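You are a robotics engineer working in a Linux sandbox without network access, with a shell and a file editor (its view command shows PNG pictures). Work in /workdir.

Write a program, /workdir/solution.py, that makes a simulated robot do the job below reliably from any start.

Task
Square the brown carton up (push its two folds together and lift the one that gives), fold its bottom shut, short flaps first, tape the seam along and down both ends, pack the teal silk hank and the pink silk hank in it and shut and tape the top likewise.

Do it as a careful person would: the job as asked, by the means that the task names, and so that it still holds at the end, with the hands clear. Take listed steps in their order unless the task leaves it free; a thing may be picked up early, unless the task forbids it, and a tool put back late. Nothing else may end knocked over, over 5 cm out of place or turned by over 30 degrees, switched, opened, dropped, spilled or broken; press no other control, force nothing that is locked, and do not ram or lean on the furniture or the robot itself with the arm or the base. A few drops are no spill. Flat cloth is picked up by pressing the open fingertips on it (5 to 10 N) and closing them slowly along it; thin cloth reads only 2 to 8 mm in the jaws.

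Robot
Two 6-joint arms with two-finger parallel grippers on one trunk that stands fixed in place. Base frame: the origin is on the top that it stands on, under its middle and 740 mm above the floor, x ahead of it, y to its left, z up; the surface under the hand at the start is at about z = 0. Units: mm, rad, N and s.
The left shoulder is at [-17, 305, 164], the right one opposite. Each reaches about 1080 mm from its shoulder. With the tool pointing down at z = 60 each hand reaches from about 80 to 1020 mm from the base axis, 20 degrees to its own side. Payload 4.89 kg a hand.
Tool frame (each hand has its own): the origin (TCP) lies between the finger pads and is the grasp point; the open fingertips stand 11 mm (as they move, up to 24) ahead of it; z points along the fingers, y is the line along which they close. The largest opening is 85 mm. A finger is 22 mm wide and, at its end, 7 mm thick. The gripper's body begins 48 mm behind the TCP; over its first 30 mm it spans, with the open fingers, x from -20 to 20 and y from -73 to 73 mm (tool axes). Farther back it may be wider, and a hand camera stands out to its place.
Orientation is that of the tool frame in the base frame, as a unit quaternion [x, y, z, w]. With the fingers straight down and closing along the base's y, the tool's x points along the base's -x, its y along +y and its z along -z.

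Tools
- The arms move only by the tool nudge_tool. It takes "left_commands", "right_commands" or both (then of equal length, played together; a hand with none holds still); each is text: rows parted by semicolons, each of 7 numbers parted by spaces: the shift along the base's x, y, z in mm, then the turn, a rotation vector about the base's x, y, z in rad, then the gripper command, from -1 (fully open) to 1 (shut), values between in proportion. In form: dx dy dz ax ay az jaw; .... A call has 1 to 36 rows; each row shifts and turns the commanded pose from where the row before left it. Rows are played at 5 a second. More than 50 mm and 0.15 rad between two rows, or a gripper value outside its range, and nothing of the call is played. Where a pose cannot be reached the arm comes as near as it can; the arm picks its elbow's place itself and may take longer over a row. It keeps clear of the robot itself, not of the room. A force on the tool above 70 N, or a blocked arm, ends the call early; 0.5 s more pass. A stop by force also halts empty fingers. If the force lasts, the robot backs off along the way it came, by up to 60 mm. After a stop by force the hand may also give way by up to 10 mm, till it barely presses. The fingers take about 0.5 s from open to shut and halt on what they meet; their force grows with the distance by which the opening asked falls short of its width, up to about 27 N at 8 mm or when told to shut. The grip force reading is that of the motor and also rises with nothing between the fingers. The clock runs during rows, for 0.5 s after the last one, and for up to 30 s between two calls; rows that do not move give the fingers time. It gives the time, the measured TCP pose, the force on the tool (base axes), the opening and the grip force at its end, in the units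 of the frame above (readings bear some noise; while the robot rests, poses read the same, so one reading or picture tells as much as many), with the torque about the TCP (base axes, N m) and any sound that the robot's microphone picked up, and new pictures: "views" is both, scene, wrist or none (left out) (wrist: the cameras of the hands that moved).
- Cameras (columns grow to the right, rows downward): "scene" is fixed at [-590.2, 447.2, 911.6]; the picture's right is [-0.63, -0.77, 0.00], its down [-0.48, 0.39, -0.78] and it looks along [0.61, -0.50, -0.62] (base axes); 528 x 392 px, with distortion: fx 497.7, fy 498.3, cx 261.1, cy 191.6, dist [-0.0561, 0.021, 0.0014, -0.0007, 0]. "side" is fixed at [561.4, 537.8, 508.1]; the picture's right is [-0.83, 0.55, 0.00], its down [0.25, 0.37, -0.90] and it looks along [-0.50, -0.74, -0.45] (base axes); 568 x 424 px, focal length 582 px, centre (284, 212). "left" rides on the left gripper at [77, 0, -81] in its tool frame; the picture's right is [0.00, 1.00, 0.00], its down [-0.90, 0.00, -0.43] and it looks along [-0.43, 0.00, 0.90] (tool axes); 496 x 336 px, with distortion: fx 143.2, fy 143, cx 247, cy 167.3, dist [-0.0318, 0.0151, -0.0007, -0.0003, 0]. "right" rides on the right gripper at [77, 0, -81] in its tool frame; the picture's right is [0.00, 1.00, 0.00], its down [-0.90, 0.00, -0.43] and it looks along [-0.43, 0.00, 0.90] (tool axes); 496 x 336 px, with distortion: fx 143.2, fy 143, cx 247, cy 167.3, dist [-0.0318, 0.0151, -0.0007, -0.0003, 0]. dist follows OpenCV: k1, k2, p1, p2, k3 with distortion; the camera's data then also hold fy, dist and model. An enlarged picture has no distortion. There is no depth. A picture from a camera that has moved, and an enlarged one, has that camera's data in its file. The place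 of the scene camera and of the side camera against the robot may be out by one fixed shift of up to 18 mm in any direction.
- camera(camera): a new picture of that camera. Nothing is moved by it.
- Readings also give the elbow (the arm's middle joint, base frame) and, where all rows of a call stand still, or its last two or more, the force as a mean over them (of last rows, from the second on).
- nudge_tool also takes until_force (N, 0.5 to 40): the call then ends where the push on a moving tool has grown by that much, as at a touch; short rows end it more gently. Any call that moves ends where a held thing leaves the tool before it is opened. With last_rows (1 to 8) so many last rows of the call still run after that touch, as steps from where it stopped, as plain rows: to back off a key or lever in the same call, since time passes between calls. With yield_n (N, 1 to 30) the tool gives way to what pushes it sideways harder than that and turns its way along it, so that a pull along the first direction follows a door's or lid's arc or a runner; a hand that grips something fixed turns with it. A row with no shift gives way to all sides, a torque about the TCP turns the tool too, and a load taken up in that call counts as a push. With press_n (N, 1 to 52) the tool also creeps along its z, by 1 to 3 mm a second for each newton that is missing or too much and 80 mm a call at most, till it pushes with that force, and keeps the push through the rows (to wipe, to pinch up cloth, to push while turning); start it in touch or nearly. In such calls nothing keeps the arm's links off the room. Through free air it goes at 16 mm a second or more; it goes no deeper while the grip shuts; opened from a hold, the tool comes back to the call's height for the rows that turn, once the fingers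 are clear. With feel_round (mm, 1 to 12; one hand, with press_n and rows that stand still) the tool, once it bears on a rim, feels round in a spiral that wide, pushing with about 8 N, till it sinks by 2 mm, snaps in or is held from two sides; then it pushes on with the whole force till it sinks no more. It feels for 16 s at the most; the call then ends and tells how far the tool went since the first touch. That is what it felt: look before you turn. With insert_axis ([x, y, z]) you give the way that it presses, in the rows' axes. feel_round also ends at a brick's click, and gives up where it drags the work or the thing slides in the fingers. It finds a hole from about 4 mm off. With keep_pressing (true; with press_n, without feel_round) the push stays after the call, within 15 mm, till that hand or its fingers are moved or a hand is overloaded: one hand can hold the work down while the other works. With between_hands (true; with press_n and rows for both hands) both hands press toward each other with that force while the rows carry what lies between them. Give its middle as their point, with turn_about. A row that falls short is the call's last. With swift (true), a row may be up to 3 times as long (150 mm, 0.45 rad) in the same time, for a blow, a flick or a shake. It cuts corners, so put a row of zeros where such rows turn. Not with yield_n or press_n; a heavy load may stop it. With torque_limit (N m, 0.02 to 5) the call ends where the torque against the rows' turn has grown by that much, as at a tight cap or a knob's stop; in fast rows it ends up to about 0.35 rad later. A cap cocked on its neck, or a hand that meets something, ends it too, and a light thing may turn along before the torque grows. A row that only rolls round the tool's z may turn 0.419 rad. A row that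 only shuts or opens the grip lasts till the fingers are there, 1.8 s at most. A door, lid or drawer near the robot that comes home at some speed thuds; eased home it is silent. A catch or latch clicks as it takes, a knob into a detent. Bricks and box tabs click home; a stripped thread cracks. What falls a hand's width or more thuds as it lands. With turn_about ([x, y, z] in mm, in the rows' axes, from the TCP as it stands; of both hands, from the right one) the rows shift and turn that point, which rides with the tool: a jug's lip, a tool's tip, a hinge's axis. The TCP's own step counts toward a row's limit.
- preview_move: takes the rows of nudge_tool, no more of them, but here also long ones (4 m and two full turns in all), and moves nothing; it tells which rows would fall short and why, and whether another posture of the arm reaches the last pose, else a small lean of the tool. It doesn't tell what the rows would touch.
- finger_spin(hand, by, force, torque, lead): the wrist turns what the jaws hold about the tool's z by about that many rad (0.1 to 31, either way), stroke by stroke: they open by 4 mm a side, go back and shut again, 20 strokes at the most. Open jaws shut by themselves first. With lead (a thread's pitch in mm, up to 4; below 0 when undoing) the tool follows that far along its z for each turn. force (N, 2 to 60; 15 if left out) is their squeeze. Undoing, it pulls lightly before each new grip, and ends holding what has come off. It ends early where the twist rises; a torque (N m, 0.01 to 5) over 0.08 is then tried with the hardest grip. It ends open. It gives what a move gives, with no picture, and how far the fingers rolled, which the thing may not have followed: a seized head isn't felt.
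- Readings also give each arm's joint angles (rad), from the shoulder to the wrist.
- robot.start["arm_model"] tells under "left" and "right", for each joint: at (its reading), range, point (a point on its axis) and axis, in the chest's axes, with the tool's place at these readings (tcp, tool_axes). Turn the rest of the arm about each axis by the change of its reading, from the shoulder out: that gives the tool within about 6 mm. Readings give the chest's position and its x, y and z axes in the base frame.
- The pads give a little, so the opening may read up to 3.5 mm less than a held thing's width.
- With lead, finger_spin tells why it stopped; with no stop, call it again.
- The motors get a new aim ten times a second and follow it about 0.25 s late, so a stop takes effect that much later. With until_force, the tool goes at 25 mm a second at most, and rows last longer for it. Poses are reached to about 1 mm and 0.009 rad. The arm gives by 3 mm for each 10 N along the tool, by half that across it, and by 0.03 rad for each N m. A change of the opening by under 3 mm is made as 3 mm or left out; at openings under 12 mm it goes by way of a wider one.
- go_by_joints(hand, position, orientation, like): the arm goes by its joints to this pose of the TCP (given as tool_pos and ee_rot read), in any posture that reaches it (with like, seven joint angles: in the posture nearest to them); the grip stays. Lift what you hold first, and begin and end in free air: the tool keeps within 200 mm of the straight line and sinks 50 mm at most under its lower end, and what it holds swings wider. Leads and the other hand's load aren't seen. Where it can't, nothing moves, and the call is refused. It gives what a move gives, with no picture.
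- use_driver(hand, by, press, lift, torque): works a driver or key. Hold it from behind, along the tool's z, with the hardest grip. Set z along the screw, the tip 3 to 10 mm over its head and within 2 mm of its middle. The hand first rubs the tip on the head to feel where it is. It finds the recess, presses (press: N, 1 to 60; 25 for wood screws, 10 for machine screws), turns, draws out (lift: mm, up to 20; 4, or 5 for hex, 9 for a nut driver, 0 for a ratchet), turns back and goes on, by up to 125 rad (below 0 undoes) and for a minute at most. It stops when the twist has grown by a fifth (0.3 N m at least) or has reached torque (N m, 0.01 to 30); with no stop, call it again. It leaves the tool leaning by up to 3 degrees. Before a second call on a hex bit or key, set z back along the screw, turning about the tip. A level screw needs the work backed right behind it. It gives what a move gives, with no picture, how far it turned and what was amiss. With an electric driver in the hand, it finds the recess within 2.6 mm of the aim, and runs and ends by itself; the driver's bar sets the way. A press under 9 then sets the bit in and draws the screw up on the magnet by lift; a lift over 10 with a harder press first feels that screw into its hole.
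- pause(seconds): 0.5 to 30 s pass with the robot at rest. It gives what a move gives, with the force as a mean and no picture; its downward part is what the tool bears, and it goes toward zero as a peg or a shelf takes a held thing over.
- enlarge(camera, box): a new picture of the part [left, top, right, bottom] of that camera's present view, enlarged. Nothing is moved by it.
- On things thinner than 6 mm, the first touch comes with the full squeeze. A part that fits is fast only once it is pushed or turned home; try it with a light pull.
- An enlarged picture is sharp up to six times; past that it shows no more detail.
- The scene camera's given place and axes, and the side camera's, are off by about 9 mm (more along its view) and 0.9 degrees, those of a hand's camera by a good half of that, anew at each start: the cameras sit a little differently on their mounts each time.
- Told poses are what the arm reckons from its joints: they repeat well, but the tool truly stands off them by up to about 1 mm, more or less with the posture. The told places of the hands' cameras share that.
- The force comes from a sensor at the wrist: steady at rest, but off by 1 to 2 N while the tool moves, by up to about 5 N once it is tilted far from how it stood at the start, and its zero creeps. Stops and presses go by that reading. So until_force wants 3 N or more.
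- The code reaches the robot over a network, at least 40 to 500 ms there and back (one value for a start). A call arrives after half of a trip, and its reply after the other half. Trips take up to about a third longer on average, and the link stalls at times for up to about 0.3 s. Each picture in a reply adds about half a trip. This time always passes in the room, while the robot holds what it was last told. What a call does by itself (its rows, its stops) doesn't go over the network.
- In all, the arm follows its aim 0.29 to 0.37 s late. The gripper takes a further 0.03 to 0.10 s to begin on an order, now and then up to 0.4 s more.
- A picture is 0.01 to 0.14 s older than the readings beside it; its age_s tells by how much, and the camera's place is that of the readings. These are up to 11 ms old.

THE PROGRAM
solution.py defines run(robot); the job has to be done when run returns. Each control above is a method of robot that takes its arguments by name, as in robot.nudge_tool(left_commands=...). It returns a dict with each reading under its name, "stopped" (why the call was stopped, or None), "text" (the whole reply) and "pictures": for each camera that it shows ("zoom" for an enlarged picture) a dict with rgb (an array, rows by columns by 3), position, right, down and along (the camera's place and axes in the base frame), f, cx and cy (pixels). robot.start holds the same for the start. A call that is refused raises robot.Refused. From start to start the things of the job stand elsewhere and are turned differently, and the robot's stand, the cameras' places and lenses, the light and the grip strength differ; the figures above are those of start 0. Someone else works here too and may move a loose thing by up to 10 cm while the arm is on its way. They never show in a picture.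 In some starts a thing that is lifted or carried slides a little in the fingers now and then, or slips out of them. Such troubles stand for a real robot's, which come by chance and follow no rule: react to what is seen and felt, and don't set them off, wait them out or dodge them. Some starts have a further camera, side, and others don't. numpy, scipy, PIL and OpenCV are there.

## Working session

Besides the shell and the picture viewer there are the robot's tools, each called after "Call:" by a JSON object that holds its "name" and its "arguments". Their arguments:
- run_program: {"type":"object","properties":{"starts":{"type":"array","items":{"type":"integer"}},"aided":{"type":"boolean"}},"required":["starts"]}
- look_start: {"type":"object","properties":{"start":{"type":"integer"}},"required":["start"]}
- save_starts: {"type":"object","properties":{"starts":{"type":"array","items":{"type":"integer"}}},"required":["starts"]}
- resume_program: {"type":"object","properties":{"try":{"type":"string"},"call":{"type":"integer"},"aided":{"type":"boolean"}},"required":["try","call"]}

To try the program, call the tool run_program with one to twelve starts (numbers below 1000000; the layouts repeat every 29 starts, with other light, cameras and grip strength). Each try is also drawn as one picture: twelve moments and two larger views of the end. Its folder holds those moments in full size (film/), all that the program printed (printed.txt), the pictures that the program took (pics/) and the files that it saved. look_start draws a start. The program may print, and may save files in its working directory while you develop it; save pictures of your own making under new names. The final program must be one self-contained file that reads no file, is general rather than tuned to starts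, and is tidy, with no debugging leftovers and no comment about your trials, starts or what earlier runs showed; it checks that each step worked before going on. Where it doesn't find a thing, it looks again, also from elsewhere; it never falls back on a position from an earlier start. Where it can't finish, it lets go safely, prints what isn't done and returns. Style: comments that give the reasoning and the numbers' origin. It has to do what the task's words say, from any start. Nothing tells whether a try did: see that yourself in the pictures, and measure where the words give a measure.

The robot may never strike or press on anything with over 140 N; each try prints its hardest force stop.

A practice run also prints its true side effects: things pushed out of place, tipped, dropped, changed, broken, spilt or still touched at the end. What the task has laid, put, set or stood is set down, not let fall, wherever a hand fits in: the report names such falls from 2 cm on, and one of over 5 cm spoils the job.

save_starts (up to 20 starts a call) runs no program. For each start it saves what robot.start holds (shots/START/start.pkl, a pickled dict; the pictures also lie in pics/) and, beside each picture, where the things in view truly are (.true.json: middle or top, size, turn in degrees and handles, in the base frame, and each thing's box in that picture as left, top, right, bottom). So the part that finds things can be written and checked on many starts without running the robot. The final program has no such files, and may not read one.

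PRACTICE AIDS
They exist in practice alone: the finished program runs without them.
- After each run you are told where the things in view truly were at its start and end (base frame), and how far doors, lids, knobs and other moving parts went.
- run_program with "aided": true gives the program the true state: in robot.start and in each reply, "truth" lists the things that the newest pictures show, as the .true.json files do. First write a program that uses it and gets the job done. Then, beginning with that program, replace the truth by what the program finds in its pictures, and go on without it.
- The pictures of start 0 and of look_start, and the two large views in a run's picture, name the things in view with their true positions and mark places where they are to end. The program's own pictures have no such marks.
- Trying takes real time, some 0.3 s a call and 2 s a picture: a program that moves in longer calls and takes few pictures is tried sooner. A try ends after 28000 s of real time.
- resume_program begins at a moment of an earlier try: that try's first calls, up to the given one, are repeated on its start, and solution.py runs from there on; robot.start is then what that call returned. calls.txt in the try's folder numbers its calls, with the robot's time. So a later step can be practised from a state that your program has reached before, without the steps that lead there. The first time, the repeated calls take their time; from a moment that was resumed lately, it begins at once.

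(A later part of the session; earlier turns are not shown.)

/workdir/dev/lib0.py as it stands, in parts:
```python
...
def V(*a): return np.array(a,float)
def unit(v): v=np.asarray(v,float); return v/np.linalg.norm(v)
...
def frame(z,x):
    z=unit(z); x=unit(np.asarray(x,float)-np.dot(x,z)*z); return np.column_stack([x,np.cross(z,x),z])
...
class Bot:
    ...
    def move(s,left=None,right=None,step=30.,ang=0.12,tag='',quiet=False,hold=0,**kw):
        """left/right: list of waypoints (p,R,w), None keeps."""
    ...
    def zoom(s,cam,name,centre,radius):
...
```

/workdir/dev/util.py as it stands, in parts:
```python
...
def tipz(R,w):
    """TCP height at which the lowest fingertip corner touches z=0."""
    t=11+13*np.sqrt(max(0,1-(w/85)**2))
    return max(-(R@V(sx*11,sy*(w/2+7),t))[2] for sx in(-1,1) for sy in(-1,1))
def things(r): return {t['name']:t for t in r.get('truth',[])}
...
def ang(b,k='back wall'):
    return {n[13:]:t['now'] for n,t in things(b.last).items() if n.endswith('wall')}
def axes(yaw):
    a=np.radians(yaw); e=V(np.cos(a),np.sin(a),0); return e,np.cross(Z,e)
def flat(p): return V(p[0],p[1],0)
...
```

```bash
/workdir/dev/show 2
```

```text
runs/016_start8
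(0, 1, 0, 1, 22) [array([ -0.6, -41.5,   0.7]), array([-2.4, 41.1,  6.4]), 2.4, 3.6, 4.9, 6.2, 10.3]
(0, 1, 0, 1, 35) [array([  0.4, -58.1,   1.2]), array([-3.4, 58.7, 11. ]), 2.6, 3.9, 5.3, 6.8, 10.9]
(7, 4, 0, 1, 22) [array([  0.8, -42. ,   0.3]), array([-1.3, 39.3,  5.5]), 2.1, 3.1, 4.5, 5.9, 10.0]
(7, 4, 0, 1, 12) [array([  0.7, -29.9,   1.3]), array([-0.4, 30.6,  4.7]), 2.0, 3.0, 4.1, 5.5, 9.6]
(7, 4, 15, 9, 22) [array([ -0.8, -37.7,  -0.1]), array([-0.1, 40.3,  6.1]), 2.7, 3.8, 5.1, 6.6, 10.8]
(7, 4, 15, 9, 12) [array([ -0.2, -28.8,  -0.4]), array([-0.8, 29.8,  4.8]), 2.0, 2.0, 2.0, 2.0, 2.1]
(7, 4, 15, 7, 22) [array([ -0.6, -43.1,  -0.2]), array([-1.2, 43.8,  7.6]), 2.0, 2.0, 2.0, 2.0, 2.0]
(0, 1, 15, 9, 22) [array([ -1. , -41.5,   0.2]), array([-0.8, 42.1,  6.1]), 2.8, 3.8, 5.2, 6.9, 10.8]
(7, 4, -8, 4, 22) [array([ -0.1, -45.2,   1.4]), array([-0.9, 42.8,  5.2]), 2.0, 3.0, 4.3, 6.1, 10.1]
(0, 1, -8, 4, 22) [array([  0. , -46.5,   0.7]), array([-0.7, 44.4,  8. ]), 2.2, 3.5, 4.6, 6.3, 10.2]
88 150.7 s nudge_tool
04:23:40
```

```bash
cd /workdir/dev; ls -la; cat mk show; cat lib0.py
```

```text
total 48
drwxr-xr-x 2 agent agent 4096 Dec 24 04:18 .
drwxr-xr-x 8 agent agent 4096 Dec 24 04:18 ..
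-rw-r--r-- 1 agent agent 1168 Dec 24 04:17 dry.py
-rw-r--r-- 1 agent agent  943 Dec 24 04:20 e.py
-rw-r--r-- 1 agent agent 2024 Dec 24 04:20 e_sq.py
-rw-r--r-- 1 agent agent 2662 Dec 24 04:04 kin.py
-rw-r--r-- 1 agent agent 7485 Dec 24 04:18 lib0.py
-rwxr-xr-x 1 agent agent   93 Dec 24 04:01 mk
-rwxr-xr-x 1 agent agent  319 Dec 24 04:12 show
-rw-r--r-- 1 agent agent 1152 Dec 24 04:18 util.py
-rw-r--r-- 1 agent agent 2067 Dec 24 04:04 vis.py
#!/bin/bash
cd /workdir/dev; cat "$@" > ../solution.py; python3 -m py_compile ../solution.py
#!/bin/bash
cd /workdir; d=$(ls -d runs/* | sort -V | tail -1); echo $d; grep -v '^ *$' $d/printed.txt | cut -c1-${W:-230}; tail -1 $d/calls.txt
python3 -c "from PIL import Image; Image.new('RGB',(8,8)).save('/tmp/m.png')"
ls $d/a*.png >/dev/null 2>&1 && python3 mont.py /tmp/m.png ${1:-3} $(ls -v $d/a*.png); date +%T
import numpy as np, json, cv2, time
from PIL import Image
from scipy.spatial.transform import Rotation as Rot
np.set_printoptions(suppress=True, precision=1, linewidth=200)
HANDS=('left','right')
def V(*a): return np.array(a,float)
def unit(v): v=np.asarray(v,float); return v/np.linalg.norm(v)
def rot(axis,deg): return Rot.from_rotvec(unit(axis)*np.radians(deg)).as_matrix()
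X,Y,Z=np.eye(3)
def frame(z,x):
    z=unit(z); x=unit(np.asarray(x,float)-np.dot(x,z)*z); return np.column_stack([x,np.cross(z,x),z])
def down(yaw=0): return rot(Z,yaw)@frame(-Z,-X)
def jawcmd(w): return float(np.clip(1-2*w/85.,-1,1))
class Bot:
    def __init__(s,robot):
        s.r=robot; s.n=0
        s.last=robot.start
        if 'left_tool_pos' not in s.last: s.last=robot.pause(seconds=0.5)
        s.p={};s.R={};s.w={}
        for h in HANDS:
            s.sync(h); s.w[h]=0 if s.last[h+'_finger_force']>5 else min(85,s.last[h+'_gripper_width'])
    def pos(s,h): return np.array(s.last[h+'_tool_pos'],float)
    def ori(s,h): return Rot.from_quat(s.last[h+'_ee_rot']).as_matrix()
    def force(s,h): return np.array(s.last[h+'_wrist_force'],float)
    def width(s,h): return s.last[h+'_gripper_width']
    def sync(s,h): s.p[h]=s.pos(h); s.R[h]=s.ori(h)
    def log(s,tag='',hands=HANDS):
        L=s.last
        o=f"[{L['t']:.1f}] {tag}"
        for h in hands:
            e=np.degrees(Rot.from_matrix(s.ori(h)@s.R[h].T).magnitude())
            o+=f" | {h[0]} {s.pos(h)} e{s.pos(h)-s.p[h]} a{e:.1f} F{s.force(h)} w{s.width(h)}"
        if L['stopped']: o+=' TOUCH' if 'as was asked' in L['stopped'] else ' STOP '+L['stopped']
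        print(o)
    def move(s,left=None,right=None,step=30.,ang=0.12,tag='',quiet=False,hold=0,**kw):
        """left/right: list of waypoints (p,R,w), None keeps."""
        W={h:(w if isinstance(w,list) else [w]) for h,w in (('left',left),('right',right)) if w is not None}
        K=max(len(w) for w in W.values())
        cur={h:(s.p[h].copy(),s.R[h].copy(),s.w[h]) for h in W}
        seq=[]
        for k in range(K):
            nxt={}
            for h in W:
                w=tuple(W[h][min(k,len(W[h])-1)])+(None,None)
                nxt[h]=tuple(c if x is None else x for c,x in zip(cur[h],w))
            n=1
            for h in W:
                n=max(n,int(np.ceil(np.linalg.norm(nxt[h][0]-cur[h][0])/step-1e-6)),int(np.ceil(Rot.from_matrix(nxt[h][1]@cur[h][1].T).magnitude()/ang-1e-6)))
            for i in range(1,n+1):
                t=i/n
                seq.append({h:(cur[h][0]+(nxt[h][0]-cur[h][0])*t,Rot.from_rotvec(Rot.from_matrix(nxt[h][1]@cur[h][1].T).as_rotvec()*t).as_matrix()@cur[h][1],cur[h][2]+(nxt[h][2]-cur[h][2])*t) for h in W})
            cur=nxt
        return s.play(seq+[seq[-1]]*hold,tag,quiet,**kw)
    def travel(s,left=None,right=None,tag='',quiet=True,step=45.,**kw):
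        W={h:(w if isinstance(w,list) else [w]) for h,w in (('left',left),('right',right)) if w is not None}
        K=max(len(w) for w in W.values())
        cur={h:(s.p[h].copy(),s.R[h].copy(),s.w[h]) for h in W}
        seq=[]
        for k in range(K):
            nxt={h:tuple(c if x is None else x for c,x in zip(cur[h],tuple(W[h][min(k,len(W[h])-1)])+(None,None))) for h in W}
            q0={h:ik(h,*cur[h][:2]) for h in W}; q1={h:ik(h,*nxt[h][:2]) for h in W}
            for h in W:
                if q1[h] is None: raise RuntimeError(f'no ik {h} {nxt[h][0]}')
            n=1
            while True:
                part=[{h:(lambda P,R:(P[-1],R,cur[h][2]+(nxt[h][2]-cur[h][2])*i/n))(*fk(h,q0[h]+(q1[h]-q0[h])*i/n)) for h in W} for i in range(n+1)]
                m=max(max(np.linalg.norm(a[h][0]-c[h][0])/step,Rot.from_matrix(a[h][1]@c[h][1].T).magnitude()/0.145) for a,c in zip(part,part[1:]) for h in W)
                if m<=1: break
                n=max(n+1,int(n*m))
            seq+=part[1:]; cur=nxt
        return s.play(seq,tag,quiet,**kw)
    def check(s,seq):
        worst={}
        for st in seq[::2]+seq[-1:]:
            C={}
            for h in HANDS:
                p,R,w=st.get(h,(s.p[h],s.R[h],s.w[h])); q=ik(h,p,R)
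                if margin(q)<0.02: raise RuntimeError(f'unreachable {h} {p} {q if q is None else np.degrees(q)}')
                C[h]=capsules(h,q,w)
                if h not in st: continue
                for k,v in (('wall',min((755-max(c[0][0],c[1][0])-c[2],n) for n,c in C[h].items())),('ward',min((725-max(c[0][1],c[1][1])-c[2],n) for n,c in C[h].items())),('self',selfgap(C[h])),('sing',(np.degrees(q[4]),)),('table',min((min(c[0][2],c[1][2])-c[2],n) for n,c in C[h].items() if n[0] not in 'fb'))):
                    if v[0]<10: worst[h+k]=min(worst.get(h+k,v),v)
            g=gap(C['left'],C['right'])
            if g[0]<10: worst['arms']=min(worst.get('arms',g),g)
        if worst: print('    !!',{k:(round(float(v[0])),)+v[1:] for k,v in worst.items()})
    def play(s,seq,tag='',quiet=False,**kw):
        W=list(seq[0]); s.check(seq)
        while seq:
            part,seq=seq[:36],seq[36:]
            a={}
            for h in W:
                rows=[]
                for st in part:
                    p,R,w=st[h]
                    d=p-s.p[h]; r=Rot.from_matrix(R@s.R[h].T).as_rotvec()
                    rows.append('%.3f %.3f %.3f %.5f %.5f %.5f %.4f'%(*d,*r,jawcmd(w)))
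                    s.p[h],s.R[h],s.w[h]=np.array(p,float),R,w
                a[h+'_commands']='; '.join(rows)
            s.last=s.r.nudge_tool(**a,**kw)
            if not quiet or s.last['stopped']: s.log(tag,list(W))
            extra=[l for l in s.last['text'].split('\n') if not l.startswith(('t:','left_','right_','chest','stopped in','hardest','stops so','left joints','right joints'))]
            if extra: print('    >>',extra)
            if s.last['stopped']:
                for h in W: s.sync(h)
                if 'as much as was asked' not in s.last['stopped']: raise RuntimeError(s.last['stopped'])
                return False
        return True
    def truth(s,names=None,r=None):
        T={t['name']:t for t in (r or s.last).get('truth',[])}
        o=''
        for n,t in T.items():
            if names and not any(k in n for k in names): continue
            if 'now' in t: o+=f" {n[13:]}={t['now']:.0f};"
            else: o+=f" {n}: {t.get('centre',t.get('top'))} yaw{t.get('yaw')} tilt{t.get('tilt')};"
        print('    T',o)
        return T
    def pic(s,cam,name=None,box=None):
        r=s.r.enlarge(camera=cam,box=[int(b) for b in box]) if box is not None else s.r.camera(camera=cam)
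        p=r['pictures']['zoom' if box is not None else cam]
        s.lastpic=r
        if name:
            Image.fromarray(p['rgb']).save(name+'.png')
            json.dump({k:(v.tolist() if hasattr(v,'tolist') else v) for k,v in p.items() if k!='rgb'}|{'truth':r.get('truth'),'read':{k:v for k,v in s.last.items() if k.startswith(('left_','right_'))}},open(name+'.json','w'),default=lambda o:o.tolist())
        return p
    def zoom(s,cam,name,centre,radius):
        if not hasattr(s,'cams'): s.cams={}
        if cam not in s.cams or cam in HANDS:
            s.cams[cam]=s.r.start['pictures'][cam] if cam in s.r.start.get('pictures',{}) and cam not in HANDS else s.pic(cam)
        c=s.cams[cam]; d=np.asarray(centre,float)-c['position']; z=d@c['along']
        u=c['cx']+c['f']*(d@c['right'])/z; v=c['cy']+c['f']*(d@c['down'])/z; r=c['f']*radius/z
        H,Wd=c['rgb'].shape[:2]
        return s.pic(cam,name,[max(0,u-r*1.3),max(0,v-r),min(Wd,u+r*1.3),min(H,v+r)])
```

```bash
cd /workdir/dev; cat kin.py util.py e_sq.py; cat e.py; cat dry.py; cat vis.py; ls /workdir /workdir/runs 2>/dev/null
```

```text
QLO=np.array([-2.967,-1.658,0.035,-1.152,-2.967,-3.054]); QHI=np.array([2.967,1.955,2.862,4.765,2.967,3.054])
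MIR=np.diag([1.,-1,1]); BASE=V(60,-420,164)
def _rz(a): c,s=np.cos(a),np.sin(a); return np.array([[c,-s,0],[s,c,0],[0,0,1]])
def _ry(a): c,s=np.cos(a),np.sin(a); return np.array([[c,0,s],[0,1,0],[-s,0,c]])
def _rx(a): c,s=np.cos(a),np.sin(a); return np.array([[1,0,0],[0,c,-s],[0,s,c]])
def fk(h,q):
    R1=_rz(q[0]); n=R1[:,1]; R2=R1@_ry(q[1]); R3=R2@_ry(q[2]); R4=R3@_ry(-q[3]); R5=R4@_rx(-q[4]); R6=R5@_ry(q[5])
    R=R6@np.array([[-1.,0,0],[0,0,1],[0,1,0]])
    S=BASE+138*n; E1=S+425*R2[:,2]; E2=E1-131*n; W0=E2+392*R3[:,2]; W1=W0+127*n; W2=W1+100*R4[:,0]; T=W2+242*R[:,2]
    P=np.array([BASE,S,E1,E2,W0,W1,W2,T])
    if h=='left': P=P@MIR; R=MIR@R@MIR
    return P,R
def ik(h,p,R,back=False,flip=False):
    if h=='left': p=MIR@p; R=MIR@R@MIR
    z=R[:,2]; W=p-242*z-BASE; r=np.hypot(W[0],W[1])
    if r<135: return None
    q1=np.arctan2(W[1],W[0])-(np.pi-np.arcsin(134/r) if back else np.arcsin(134/r)); q1=(q1+np.pi)%(2*np.pi)-np.pi
    R1=_rz(q1); M=R1.T@R@np.array([[-1.,0,0],[0,0,1],[0,1,0]]).T
    sg=-1 if flip else 1
    q5=sg*np.arccos(np.clip(M[1,1],-1,1))
    a=np.arctan2(-sg*M[0,1],-sg*M[2,1]); q6=np.arctan2(-sg*M[1,0],sg*M[1,2])
    w=R1.T@W-100*_ry(a)[:,0]
    c=(w[0]**2+w[2]**2-425**2-392**2)/(2*425*392)
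    if abs(c)>1: return None
    q3=np.arccos(c); q2=np.arctan2(w[0],w[2])-np.arctan2(392*np.sin(q3),425+392*c)
    q4=(q2+q3-a+1.33)%(2*np.pi)-1.33
    return np.array([q1,q2,q3,q4,q5,q6])
def margin(q): return -1 if q is None else min((q-QLO).min(),(QHI-q).min())
def capsules(h,q,w=85):
    P,R=fk(h,q); B,S,E1,E2,W0,W1,W2,T=P; n=unit(S-B); a=unit(W2-W1); x,y,z=R.T
    C={'base':(B-V(0,0,130),B+V(0,0,30),66),'sh':(B,S+20*n,62),'up':(S,E1,50),'el':(E1+20*n,E2,60),'fo':(E2,W0,42),
       'w0':(W0-15*n,W1,42),'w1':(W1-20*a,W2,42),'w2':(W2-20*z,T-105*z,40),
       'cam':(T+40*x-105*z,T+85*x-97*z,22)}
    for s in(-1,1):
        C['f%d'%s]=(T+s*y*(w/2+4)+z*(15-13*(w/85)**2),T+s*y*(w/2+6)-z*20,9)
        C['k%d'%s]=(T+s*y*(w/2+12)-z*32,T+s*y*45-z*70,19)
    return C
def segd(a,b,c,d):
    t=np.linspace(0,1,25)[:,None]; P=a+(b-a)*t; e=d-c
    s=np.clip((P-c)@e/max(e@e,1e-9),0,1)[:,None]; return np.linalg.norm(P-c-s*e,axis=1).min()
def gap(C1,C2):
    return min((segd(a[0],a[1],b[0],b[1])-a[2]-b[2],i,j) for i,a in C1.items() for j,b in C2.items())
def selfgap(C):
    return min(gap({k:C[k] for k in('base','sh','up')},{k:C[k] for k in C if k not in('base','sh','up','el','fo')}),gap({'fo':C['fo']},{k:C[k] for k in('w2','cam','k1','k-1')}))
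def joints(r,h): q=r[h+'_joint angles']; return np.array(q[:2]+q[3:])
def chk(h,p,R,w=85,**k):
    q=ik(h,p,R,**k)
    if q is None: print(h,'no ik'); return None
    C=capsules(h,q,w); g=selfgap(C)
    print(h,p,'q',np.degrees(q).round(),'margin %.0f'%np.degrees(margin(q)),'self %.0f %s %s'%g,'wrist',fk(h,q)[0][6].round())
    return C
def tipz(R,w):
    """TCP height at which the lowest fingertip corner touches z=0."""
    t=11+13*np.sqrt(max(0,1-(w/85)**2))
    return max(-(R@V(sx*11,sy*(w/2+7),t))[2] for sx in(-1,1) for sy in(-1,1))
def things(r): return {t['name']:t for t in r.get('truth',[])}
def clear_out(): print('.'*1500)
def run(robot):
    try: main(robot)
    except Exception:
        import traceback; print(traceback.format_exc()[-600:])
    finally: print((' '*150+'\n')*22)
def ang(b,k='back wall'):
    return {n[13:]:t['now'] for n,t in things(b.last).items() if n.endswith('wall')}
def axes(yaw):
    a=np.radians(yaw); e=V(np.cos(a),np.sin(a),0); return e,np.cross(Z,e)
def flat(p): return V(p[0],p[1],0)
def leafgrip(c,yaw):
    e,t=axes(yaw); up=np.sin(np.radians(31.5))*t+np.cos(np.radians(31.5))*Z
    p=flat(c)-94*t+Z*3+up*170+e*200
    return p,frame(-e*np.sin(1.05)-up*np.cos(1.05),up)
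def main(robot):
    b=Bot(robot); T=things(robot.start); L=T['carton leaflet']
    p,R=leafgrip(L['centre'],L['yaw']); p1,R1=leafgrip(V(570,L['centre'][1]+60,0),-90); p2,R2=leafgrip(V(600,285,0),-90)
    b.move(left=(flat(b.p['left'])+Z*340,),right=(flat(b.p['right'])+Z*340,),quiet=1)
    pre=p-60*R[:,2]
    b.travel(right=[(flat(pre)+Z*340,R,60)],left=(V(280,150,340),down(0)))
    b.move(right=[(pre,),(p,)],step=20,quiet=1)
    b.move(right=(p,R,0),hold=3)
    b.move(right=[(p1,R1),(p2,R2)],step=25);b.truth(['leaf'])
    b.move(right=(p2,R2,50),hold=2,quiet=1);b.move(right=[(p2-Y*60,),(p2+V(-120,-350,100),)]);b.truth(['leaf'])
    b.pic('side','a2')
    C=T['brown carton inside']; e,t=axes(C['yaw']); c=flat(C['top'])+39.5*t
    m=c+50*e; R=frame(-Z,-t)
    b.travel(left=(m+Z*200,R,85)); b.move(left=(m+Z*32,),quiet=1)
    b.move(left=(m+Z*15,),until_force=5,step=2,quiet=1)
    b.move(left=(b.p['left']-Z*3,),hold=2)
    b.move(left=(V(430,-200,b.p['left'][2]),down(0)),step=15);b.truth(['inside'])
    b.move(left=(b.p['left']+Z*100,));C=b.truth(['inside'])['brown carton inside']
    e,t=axes(C['yaw']); c=flat(C['top'])+39.5*t
    A=c-110*e; C=c+260*e
    RL=frame(-Z,-e); RR=frame(-Z,e)
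    pl=A-e*22+Z*(tipz(RL,40)+1); pr=C+e*22+Z*(tipz(RR,40)+0.5)
    b.travel(left=(flat(pl)+Z*150,RL,40),right=(pr+Z*150,RR,40))
    b.move(left=(pl+Z*10,),right=(pr+Z*10,),quiet=1)
    b.move(left=(pl,),right=(pr,),step=4,quiet=1)
    b.zoom('side','a3',c+75*e+Z*50,250)
    b.move(left=(pl+e*12,),right=(pr-e*24,),step=3)
    p0=b.p['right'].copy()
    def arc(d): r=np.radians(d); return p0+150*(np.cos(r)-1)*e+150*np.sin(r)*Z+e*np.interp(d,[5,30],[0,7])
    for d in (10,20,30,40,50,60,70):
        b.move(right=(arc(d),),step=6,hold=2,tag=str(d)); print('   ',b.force('left'),ang(b))
        if d in (70,): b.zoom('side','a%d'%d,c+50*e+Z*70,200)
    for d in (60,50,40,30,20):
        b.move(right=(arc(d)+e*3,),step=6,hold=2,tag=str(d)); print('   ',b.force('left'),ang(b))
    b.zoom('side','a99',c+50*e+Z*70,200)
def main(robot):
    b=Bot(robot)
    for la,za,lc,zc,F in ((0,1,0,1,22),(0,1,0,1,35),(7,4,0,1,22),(7,4,0,1,12),(7,4,15,9,22),(7,4,15,9,12),(7,4,15,7,22),(0,1,15,9,22),(7,4,-8,4,22),(0,1,-8,4,22)):
        C=things(b.last)['brown carton inside']; e,t=axes(C['yaw']); c=flat(C['top'])+39.5*t
        A=c-110*e; C=c+252*e
        RL=frame(-Z+e*np.tan(np.radians(la)),-e); RR=frame(-Z-e*np.tan(np.radians(lc)),e)
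        tip=V(-11,0,22)
        pl=A+Z*za-RL@tip; pr=C+Z*zc-RR@tip
        b.move(left=(pl-e*8,RL,40),right=(pr+e*8,RR,40),step=5,quiet=1)
        d=F*0.4
        b.move(left=(pl+e*d,),right=(pr-e*d,),step=3,quiet=1)
        o=[b.force('right'),b.force('left'),ang(b).get('left wall')]
        for dz in(3,3,4,10):
            b.move(right=(b.p['right']+Z*dz,),step=1.5,quiet=1); o.append(ang(b).get('left wall'))
        print((la,za,lc,zc,F),o)
        b.move(left=[(pl+e*d,),(pl-e*8,)],right=[(pr-e*d,),(pr+e*8,)],step=6,quiet=1)
import pickle,sys,runpy,numpy as np,glob,json,os
from scipy.spatial.transform import Rotation as Rot
s=sys.argv[1]
class Fake:
    Refused=ValueError
    def __init__(z):
        z.start=pickle.load(open(f'/workdir/shots/{s}/start.pkl','rb'))
        z.start['truth']=list({t['name']:t for f in glob.glob(f'/workdir/shots/{s}/pics/*.true.json') for t in json.load(open(f))['things']}.values())
        z.s=dict(z.start); z.s['text']='t:'
    def nudge_tool(z,**k):
        z.s=dict(z.s)
        for h in('left','right'):
            for r in filter(None,k.get(h+'_commands','').split(';')):
                r=np.array(r.split(),float); assert np.linalg.norm(r[:3])<=50 and np.linalg.norm(r[3:6])<=.15
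                z.s[h+'_tool_pos']=np.array(z.s[h+'_tool_pos'])+r[:3]; z.s[h+'_ee_rot']=(Rot.from_rotvec(r[3:6])*Rot.from_quat(z.s[h+'_ee_rot'])).as_quat()
        return z.s
    def pause(z,**k): return z.s
    def camera(z,camera,**k): p=z.start['pictures'][camera]; return {'pictures':{camera:p,'zoom':p},'truth':z.start['truth']}
    enlarge=camera
os.makedirs('/tmp/dry',exist_ok=True); os.chdir('/tmp/dry')
runpy.run_path('/workdir/solution.py')['run'](Fake())
import numpy as np, json, cv2
from PIL import Image
def load(name):
    c=json.load(open(name+'.json')); c={k:(np.array(v) if k in('position','right','down','along','dist') else v) for k,v in c.items()}
    c['rgb']=np.array(Image.open(name+'.png').convert('RGB')); return c
def proj(c,P):
    d=np.asarray(P,float)-c['position']; z=d@c['along']; x=d@c['right']/z; y=d@c['down']/z
    if c.get('dist') is not None:
        k1,k2,p1,p2,k3=c['dist']; r=x*x+y*y; g=1+k1*r+k2*r*r+k3*r**3
        x,y=x*g+2*p1*x*y+p2*(r+2*x*x),y*g+p1*(r+2*y*y)+2*p2*x*y
    u=np.stack([c['cx']+c['f']*x,c['cy']+c.get('fy',c['f'])*y],-1)
    return np.where((z>1)[...,None],u,-1e4)
def ray(c,uv):
    K=np.array([[c['f'],0,c['cx']],[0,c.get('fy',c['f']),c['cy']],[0,0,1]])
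    n=cv2.undistortPoints(np.array(uv,float).reshape(-1,1,2),K,np.array(c.get('dist',np.zeros(5)),float)).reshape(-1,2)
    return n[:,:1]*c['right']+n[:,1:]*c['down']+c['along']
def onz(c,uv,z):
    d=ray(c,uv); return c['position']+d*((z-c['position'][2])/d[:,2:])
def tri(obs):
    A=np.zeros((3,3));b=np.zeros(3)
    for c,uv in obs:
        d=ray(c,uv)[0]; d/=np.linalg.norm(d); M=np.eye(3)-np.outer(d,d); A+=M; b+=M@c['position']
    return np.linalg.solve(A,b)
def ortho(c,o,a,b,ra,rb,s=3,grid=20):
    u=np.arange(ra[0],ra[1],1/s); v=np.arange(rb[1],rb[0],-1/s)
    P=np.array(o)+u[None,:,None]*np.array(a)+v[:,None,None]*np.array(b)
    m=proj(c,P).astype(np.float32)-0.5
    im=cv2.remap(c['rgb'],m[...,0],m[...,1],cv2.INTER_LINEAR)
    if grid:
      ov=im.copy()
      for t in range(int(np.ceil(ra[0]/grid))*grid,ra[1],grid):
        x=int((t-ra[0])*s); cv2.line(ov,(x,0),(x,im.shape[0]),(255,255,255),1); cv2.putText(im,str(t),(x+2,12),0,0.4,(255,255,0));cv2.putText(ov,str(t),(x+2,12),0,0.4,(255,255,0))
      for t in range(int(np.ceil(rb[0]/grid))*grid,rb[1],grid):
        y=int((rb[1]-t)*s); cv2.line(ov,(0,y),(im.shape[1],y),(255,255,255),1); cv2.putText(im,str(t),(2,y-2),0,0.4,(255,255,0));cv2.putText(ov,str(t),(2,y-2),0,0.4,(255,255,0))
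      im=cv2.addWeighted(im,0.7,ov,0.3,0)
    return im
/workdir:
__pycache__
dev
mont.py
pics
runs
shots
solution.py
start0

/workdir/runs:
003_start5
004_start17
005_start1
006_start1
007_start1
008_start1
009_start8
010_start8
011_start8
012_start8
013_start8
014_start8
015_start8
016_start8
```

```bash
cd /workdir; ls runs/015_start8 runs/016_start8; cat runs/015_start8/calls.txt | cut -c1-150; grep -v '^ *$' runs/015_start8/printed.txt | cut -c1-220; grep -v '^ *$' runs/016_start8/printed.txt | cut -c1-220; cat shots/8/pics/000_side.true.json
```

```text
runs/015_start8:
a2.json
a2.png
a3.json
a3.png
calls.txt
film
film.png
pics
printed.txt
solution.py

runs/016_start8:
calls.txt
film
film.png
pics
printed.txt
solution.py
1 1.1 s nudge_tool
2 5.0 s nudge_tool
3 8.2 s nudge_tool
4 10.1 s nudge_tool
5 15.2 s nudge_tool
6 16.9 s nudge_tool
7 20.2 s nudge_tool
8 20.3 s camera
9 23.0 s nudge_tool
10 24.9 s nudge_tool
11 27.2 s nudge_tool
12 28.5 s nudge_tool
13 32.4 s nudge_tool
14 33.9 s nudge_tool
15 40.1 s nudge_tool
16 41.8 s nudge_tool
17 43.1 s nudge_tool
18 43.2 s enlarge
19 46.3 s nudge_tool
20 48.5 s nudge_tool
21 50.6 s nudge_tool
22 52.7 s nudge_tool
23 54.8 s nudge_tool
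24 56.9 s nudge_tool
25 57.9 s nudge_tool
[10.1]  | r [ 484.2 -399.7  148.8] e[-0.7  0.5  0.9] a0.8 F[-1.2  2.6  3.2] w3.2
[15.2]  | r [595.3  85.7 148.6] e[0.5 0.7 0.7] a0.8 F[ 0.8 -0.3  4. ] w3.2
    T  carton leaflet: [608.0, 285.0, 133.0] yaw-90.0 tilt0;
[20.2]  | r [ 475.4 -264.8  248. ] e[0.6 0.2 0.1] a0.4 F[0.1 2.7 0.7] w50.6
    T  carton leaflet: [608.0, 285.0, 133.0] yaw-90.0 tilt0;
[27.2]  | l [ 203.2 -125.8   23. ] e[ 0.2 -0.5  8. ] a0.5 F[0.3 0.5 1.3] w85.1 TOUCH
[28.5]  | l [ 203.2 -125.7   22.6] e[0.  0.1 2.6] a0.2 F[-0.6 -0.7  6.2] w85.8
    !! {'arms': (8, 'w1', 'f-1')}
[32.4]  | l [ 429.4 -198.9   21.6] e[-0.6  1.1  1.6] a0.5 F[-3.4  1.5  5.6] w86.4
    T  brown carton inside: [389.0, -145.0, 79.0] yaw-90.0 tiltNone;
    !! {'arms': (10, 'w2', 'f-1')}
[33.9]  | l [ 430.  -198.5  120.1] e[0.  1.5 0.1] a0.4 F[ 0.2  0.3 -0.9] w85.1
    T  brown carton inside: [389.0, -145.0, 79.0] yaw-90.0 tiltNone;
[46.3]  | l [429.2 -17.5  23.6] e[0.7 7.5 0.1] a1.2 F[ 0.8 20.7  3.3] w40.3 | r [ 429.4 -408.6   24.1] e[ 0.9 -5.6  1.1] a1.1 F[ -0.2 -21.7   1.2] w39.7
[48.5] 10 | r [ 429.3 -407.2   50.5] e[ 0.8 -5.1  1.5] a1.1 F[  0.  -20.    0.4] w39.7
    [ 0.9 21.8  3.1] {'left wall': 2.0, 'right wall': 2.0, 'back wall': 178.0}
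[50.6] 20 | r [ 429.3 -403.5   76.6] e[ 0.8 -5.3  2.3] a1.2 F[  0.  -23.4   2.4] w39.7
    [ 0.6 23.7  3.3] {'left wall': 2.0, 'right wall': 2.0, 'back wall': 178.0}
[52.7] 30 | r [ 429.7 -398.   101.5] e[ 1.2 -8.1  3.5] a1.6 F[ -0.2 -29.5   5.1] w39.7
    [ 0.7 27.8  3.7] {'left wall': 2.0, 'right wall': 2.0, 'back wall': 178.0}
[54.8] 40 | r [ 430.2 -387.4  125.9] e[  1.7 -12.5   6.5] a2.4 F[ -0.4 -45.1  11.9] w40.3
    [ 0.7 39.5  6.2] {'left wall': 2.1, 'right wall': 2.0, 'back wall': 178.0}
[56.9] 50 | r [ 431.1 -374.1  148.9] e[  2.6 -17.7  11. ] a3.2 F[ -0.4 -65.   22.8] w41.6
    [ 0.1 54.5  7.4] {'left wall': 2.1, 'right wall': 2.0, 'back wall': 178.0}
[57.9] 60 | r [ 431.4 -374.8  150. ] e[  2.9 -39.8  -2.9] a3.8 F[ 0.3 -5.9  1.4] w40.0 STOP stopped in row 2 (right hand): the force on the tool passed its limit at 76 N (the readings are from after the stop); the comman
   ~~~~~~^^^^^^^^^^^^^^^^^^^^^^^^^^^^^^^^^^^^^^^^^^
  File "solution.py", line 53, in move
    return s.play(seq+[seq[-1]]*hold,tag,quiet,**kw)
           ~~~~~~^^^^^^^^^^^^^^^^^^^^^^^^^^^^^^^^^^^
  File "solution.py", line 105, in play
    if 'as much as was asked' not in s.last['stopped']: raise RuntimeError(s.last['stopped'])
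                                                        ^^^^^^^^^^^^^^^^^^^^^^^^^^^^^^^^^^^^^
RuntimeError: stopped in row 2 (right hand): the force on the tool passed its limit at 76 N (the readings are from after the stop); the commanded pose is now the measured one
(0, 1, 0, 1, 22) [array([ -0.6, -41.5,   0.7]), array([-2.4, 41.1,  6.4]), 2.4, 3.6, 4.9, 6.2, 10.3]
(0, 1, 0, 1, 35) [array([  0.4, -58.1,   1.2]), array([-3.4, 58.7, 11. ]), 2.6, 3.9, 5.3, 6.8, 10.9]
(7, 4, 0, 1, 22) [array([  0.8, -42. ,   0.3]), array([-1.3, 39.3,  5.5]), 2.1, 3.1, 4.5, 5.9, 10.0]
(7, 4, 0, 1, 12) [array([  0.7, -29.9,   1.3]), array([-0.4, 30.6,  4.7]), 2.0, 3.0, 4.1, 5.5, 9.6]
(7, 4, 15, 9, 22) [array([ -0.8, -37.7,  -0.1]), array([-0.1, 40.3,  6.1]), 2.7, 3.8, 5.1, 6.6, 10.8]
(7, 4, 15, 9, 12) [array([ -0.2, -28.8,  -0.4]), array([-0.8, 29.8,  4.8]), 2.0, 2.0, 2.0, 2.0, 2.1]
(7, 4, 15, 7, 22) [array([ -0.6, -43.1,  -0.2]), array([-1.2, 43.8,  7.6]), 2.0, 2.0, 2.0, 2.0, 2.0]
(0, 1, 15, 9, 22) [array([ -1. , -41.5,   0.2]), array([-0.8, 42.1,  6.1]), 2.8, 3.8, 5.2, 6.9, 10.8]
(7, 4, -8, 4, 22) [array([ -0.1, -45.2,   1.4]), array([-0.9, 42.8,  5.2]), 2.0, 3.0, 4.3, 6.1, 10.1]
(0, 1, -8, 4, 22) [array([  0. , -46.5,   0.7]), array([-0.7, 44.4,  8. ]), 2.2, 3.5, 4.6, 6.3, 10.2]
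{"time_s": 0.0, "things": [{"name": "teal silk hank", "centre": [187.0, 208.0, 27.0], "size": [130.0, 48.0, 42.0], "yaw": 5.0, "tilt": 0, "foot_top_z": [6.0, 48.0], "box": [216, 248, 251, 305]}, {"name": "brown carton inside", "top": [168.0, -72.0, 79.0], "size": [208.0, 138.0], "yaw": -95.0}, {"name": "pink silk hank", "centre": [195.0, 123.0, 27.0], "size": [130.0, 48.0, 43.0], "yaw": 5.0, "tilt": 0, "foot_top_z": [6.0, 49.0], "box": [252, 237, 287, 293]}, {"name": "carton leaflet", "centre": [504.0, -201.0, 133.0], "size": [420.0, 193.0, 265.0], "yaw": -94.0, "tilt": 0, "foot_top_z": [0.0, 265.0], "box": [282, 35, 475, 174]}, {"name": "blue towel", "centre": [290.0, 366.0, 26.0], "corners": [[232.0, 439.0, 2.0], [234.0, 280.0, 9.0], [359.0, 333.0, 4.0], [362.0, 451.0, 15.0]], "top_z": 75.0, "own_corners": [[234.0, 280.0, 9.0], [267.0, 335.0, 1.0], [325.0, 450.0, 1.0], [230.0, 330.0, 14.0]], "lies_open": 0.16, "box": [188, 256, 201, 267]}, {"name": "brown carton left top flap", "centre": [290.0, -47.0, 8.0], "handles": [[320.0, -50.0, 8.0]], "moves": "turns", "axis": [0.09, 1.0, -0.03], "pivot": [252.0, -44.0, 8.0], "now": 0.0, "shut_open": [90.0, 0.0], "box": [299, 198, 362, 234]}, {"name": "brown carton front top flap", "centre": [291.0, -82.0, 2.0], "handles": [[321.0, -85.0, 2.0]], "moves": "turns", "axis": [-0.09, -1.0, 0.0], "pivot": [253.0, -79.0, 2.0], "now": 0.0, "shut_open": [90.0, 0.0], "box": [299, 197, 364, 229]}, {"name": "brown carton back top flap", "centre": [278.0, -232.0, 11.0], "handles": [[308.0, -234.0, 11.0]], "moves": "turns", "axis": [0.09, 1.0, 0.0], "pivot": [240.0, -228.0, 11.0], "now": 0.0, "shut_open": [90.0, 0.0], "box": [358, 186, 450, 224]}]}
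```

View /workdir/start0/pics/000_scene.png

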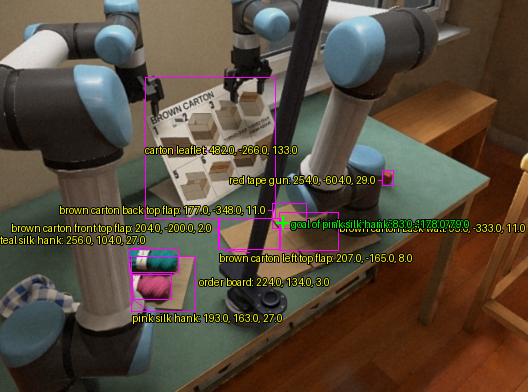

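```bash
cd /workdir/dev; cat > e.py <<'E'
def main(robot):
    b=Bot(robot)
    C=things(b.last)['brown carton inside']; e,t=axes(C['yaw']); c=flat(C['top'])+39.5*t
    A=c-110*e; B=c+106*e+4*Z; C=c+252*e
    tip=V(-11,0,22)
    def LP(lean,d): 
        R=frame(-Z+e*np.tan(np.radians(lean)),-e); p=A+e*d-R@tip; p[2]=tipz(R,40)+0.5; return p,R,40
    def RP(a,sq,lean):
        R=frame(-Z+e*np.tan(np.radians(lean)),e); r=np.radians(a)
        P=B+146*(np.cos(r)*e+np.sin(r)*Z)+ (np.sin(r)*e-np.cos(r)*Z)*np.interp(a,[0,90],[0,4])
        return P-sq*unit(P-A-4*Z)-R@V(-11,0,np.interp(a,[10,60],[19,8])),R,40
    b.move(left=LP(0,8),right=RP(0,8,0),step=3)
    for a in (1.2,2.4,4,8): b.move(right=RP(a,8,0),step=1.5,quiet=1)
    print(ang(b))
    b.move(left=LP(0,2),right=RP(20,3,8),step=4);print(ang(b))
    b.move(left=LP(20,1),right=RP(30,2,12),step=4);print(ang(b))
    b.move(left=LP(45,1),right=RP(40,2,16),step=4);print(ang(b))
    for a in (50,60,70,80,90,80,70,60,50,40,30,50,70,90,100,110,120,110,100,90,80,70,60,50):
        b.move(left=LP(45,1),right=RP(a,1,a*0.38),step=8,hold=2,tag=str(a));print(ang(b))
        if a in(90,120): b.zoom('side','a%d'%a,c+50*e+Z*70,200)
    b.zoom('side','a999',c+50*e+Z*70,200)
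E
./mk lib0.py kin.py util.py e.py
```

```text
(no output)
```

Call:
{"name": "resume_program", "arguments": {"try": "015_start8", "call": 18, "aided": true}}

```text
start 8: the program ran to its end; ended at 63 s after 11 calls; force stops 0; side effects: post carton is still touched; post carton right is still touched; post carton left is still touched; picture: runs/017_start8/film.png
truly, at the start (base frame, mm): teal silk hank middle [187.0, 208.0, 27.0], turned 5.0 degrees; brown carton inside top [168.0, -72.0, 79.0], turned -95.0 degrees; pink silk hank middle [195.0, 123.0, 27.0], turned 5.0 degrees; carton leaflet middle [504.0, -201.0, 133.0], turned -94.0 degrees; blue towel middle [290.0, 366.0, 26.0], its own corners [[234.0, 280.0, 9.0], [267.0, 335.0, 1.0], [325.0, 450.0, 1.0], [230.0, 330.0, 14.0]], 16% lying open; brown carton left top flap middle [290.0, -47.0, 8.0], turned to 0.0 degrees (shut 90.0, open 0.0); brown carton front top flap middle [291.0, -82.0, 2.0], turned to 0.0 degrees (shut 90.0, open 0.0); brown carton back top flap middle [278.0, -232.0, 11.0], turned to 0.0 degrees (shut 90.0, open 0.0)
truly, at the end (base frame, mm): brown carton middle [430.0, -143.0, 8.0], turned -90.0 degrees; teal silk hank middle [187.0, 208.0, 27.0], turned 5.0 degrees; brown carton inside top [391.0, -148.0, 85.0], turned -90.0 degrees; pink silk hank middle [195.0, 123.0, 27.0], turned 5.0 degrees; brown carton left wall middle [430.0, -58.0, 88.0], turned to 72.6 degrees (shut 90.0, open 0.0); brown carton right wall middle [430.0, -282.0, 74.0], turned to 72.6 degrees (shut 90.0, open 0.0); brown carton left bottom flap middle [350.0, -58.0, 88.0], turned to 0.0 degrees (shut 90.0, open 0.0); brown carton left top flap middle [510.0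, -58.0, 87.0], turned to 0.0 degrees (shut 90.0, open 0.0); brown carton right bottom flap middle [350.0, -281.0, 73.0], turned to -0.0 degrees (shut 90.0, open 0.0); brown carton right top flap middle [510.0, -281.0, 73.0], turned to -0.0 degrees (shut 90.0, open 0.0); brown carton back wall middle [430.0, -196.0, 153.0], turned to 107.4 degrees (shut 90.0, open 0.0); brown carton back bottom flap middle [346.0, -196.0, 153.0], turned to 0.0 degrees (shut 90.0, open 0.0); brown carton back top flap middle [514.0, -196.0, 152.0], turned to 0.0 degrees (shut 90.0, open 0.0); brown carton front bottom flap middle [346.0, -143.0, 9.0], turned to 0.0 degrees (shut 90.0, open 0.0); brown carton front top flap middle [514.0, -143.0, 8.0], turned to 0.1 degrees (shut 90.0, open 0.0); order board middle [191.0, 165.0, 3.0], turned -85.0 degrees
truly, parts that move: brown carton left top flap turns from 90 (shut) to 0 (open) degrees: 0 at the start, 0 to 0 on the way, 0 at the end; brown carton front top flap turns from 90 (shut) to 0 (open) degrees: 0 at the start, 0 to 0.1 on the way, 0.1 at the end; brown carton back top flap turns from 90 (shut) to 0 (open) degrees: 0 at the start, 0 to 0 on the way, 0 at the end; brown carton right wall turns from 90 (shut) to 0 (open) degrees: 2 at the start, 2 to 72.6 on the way, 72.6 at the end; brown carton left wall turns from 90 (shut) to 0 (open) degrees: 2 at the start, 2 to 72.6 on the way, 72.6 at the end; brown carton right bottom flap turns from 90 (shut) to 0 (open) degrees: -0 at the start, -0 to -0 on the way, -0 at the end; brown carton right top flap turns from 90 (shut) to 0 (open) degrees: -0 at the start, -0 to -0 on the way, -0 at the end; brown carton left bottom flap turns from 90 (shut) to 0 (open) degrees: 0 at the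 start, 0 to 0 on the way, 0 at the end
```

```bash
cd /workdir/dev; ./show
```

```text
runs/017_start8
[45.8]  | l [429.3 -21.2  22.9] e[ 0.8 10.8 -0.1] a2.0 F[-0.7 37.4  6.2] w40.3 | r [ 430.2 -411.4   24.5] e[  1.7 -11.4   1.5] a1.6 F[ -0.3 -39.8   0.9] w41.3
{'left wall': 10.5, 'right wall': 10.5, 'back wall': 169.6}
[53.7]  | l [429.5 -20.1  22.5] e[ 1.   5.9 -0.5] a1.1 F[ 0.1 20.5  3.4] w40.0 | r [ 429.9 -400.1   72.8] e[ 1.4 -6.   1.9] a0.8 F[ -0.3 -23.3   5.7] w41.3
{'left wall': 21.0, 'right wall': 21.0, 'back wall': 159.0}
[55.6]  | l [429.3 -13.4  24.4] e[ 0.8  4.7 -1. ] a1.0 F[-0.8 18.   2. ] w40.3 | r [ 430.  -389.1   93.8] e[ 1.5 -5.2  1.8] a0.6 F[  0.1 -18.2   7.4] w41.3
{'left wall': 31.5, 'right wall': 31.5, 'back wall': 148.5}
[57.5]  | l [429.2  -8.   23.6] e[ 0.7  4.7 -0.6] a0.7 F[ 1.2 20.6  1.1] w40.6 | r [ 430.2 -374.6  114.3] e[ 1.7 -5.4  3.4] a0.6 F[  0.3 -18.5  11.2] w41.3
{'left wall': 42.8, 'right wall': 42.8, 'back wall': 137.2}
[59.8] 50 | l [429.7  -8.2  23.7] e[ 1.2  4.5 -0.5] a0.8 F[ 1.1 20.2  0.9] w40.6 | r [ 430.  -357.7  131.6] e[ 1.5 -5.   4.3] a0.4 F[  0.6 -16.9  14.2] w40.6
{'left wall': 51.9, 'right wall': 51.9, 'back wall': 128.1}
[61.7] 60 | l [429.6  -8.3  23.7] e[ 1.1  4.4 -0.5] a0.8 F[ 1.1 20.   1. ] w40.6 | r [ 430.8 -336.6  146.7] e[ 2.3 -4.2  6.4] a0.6 F[ -0.1 -16.8  20.9] w41.3
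{'left wall': 62.0, 'right wall': 62.0, 'back wall': 118.0}
[63.2] 70 | l [429.4 -10.2  23.4] e[ 0.9  2.5 -0.8] a0.6 F[1.1 5.7 0. ] w40.3 | r [ 429.4 -318.8  149.4] e[ 0.9 -9.6 -2.4] a1.4 F[ 0.8 -1.7 -0.2] w40.0 STOP stopped in row 5 (right hand): the held thing left the tool; the commande
p=8,hold=2,tag=str(a));print(ang(b))
    ~~~~~~^^^^^^^^^^^^^^^^^^^^^^^^^^^^^^^^^^^^^^^^^^^^^^^^^^^^^^^^^^^^^
  File "solution.py", line 53, in move
    return s.play(seq+[seq[-1]]*hold,tag,quiet,**kw)
           ~~~~~~^^^^^^^^^^^^^^^^^^^^^^^^^^^^^^^^^^^
  File "solution.py", line 105, in play
    if 'as much as was asked' not in s.last['stopped']: raise RuntimeError(s.last['stopped'])
                                                        ^^^^^^^^^^^^^^^^^^^^^^^^^^^^^^^^^^^^^
RuntimeError: stopped in row 5 (right hand): the held thing left the tool; the commanded pose is now the measured one
29 63.2 s nudge_tool
04:25:32
```

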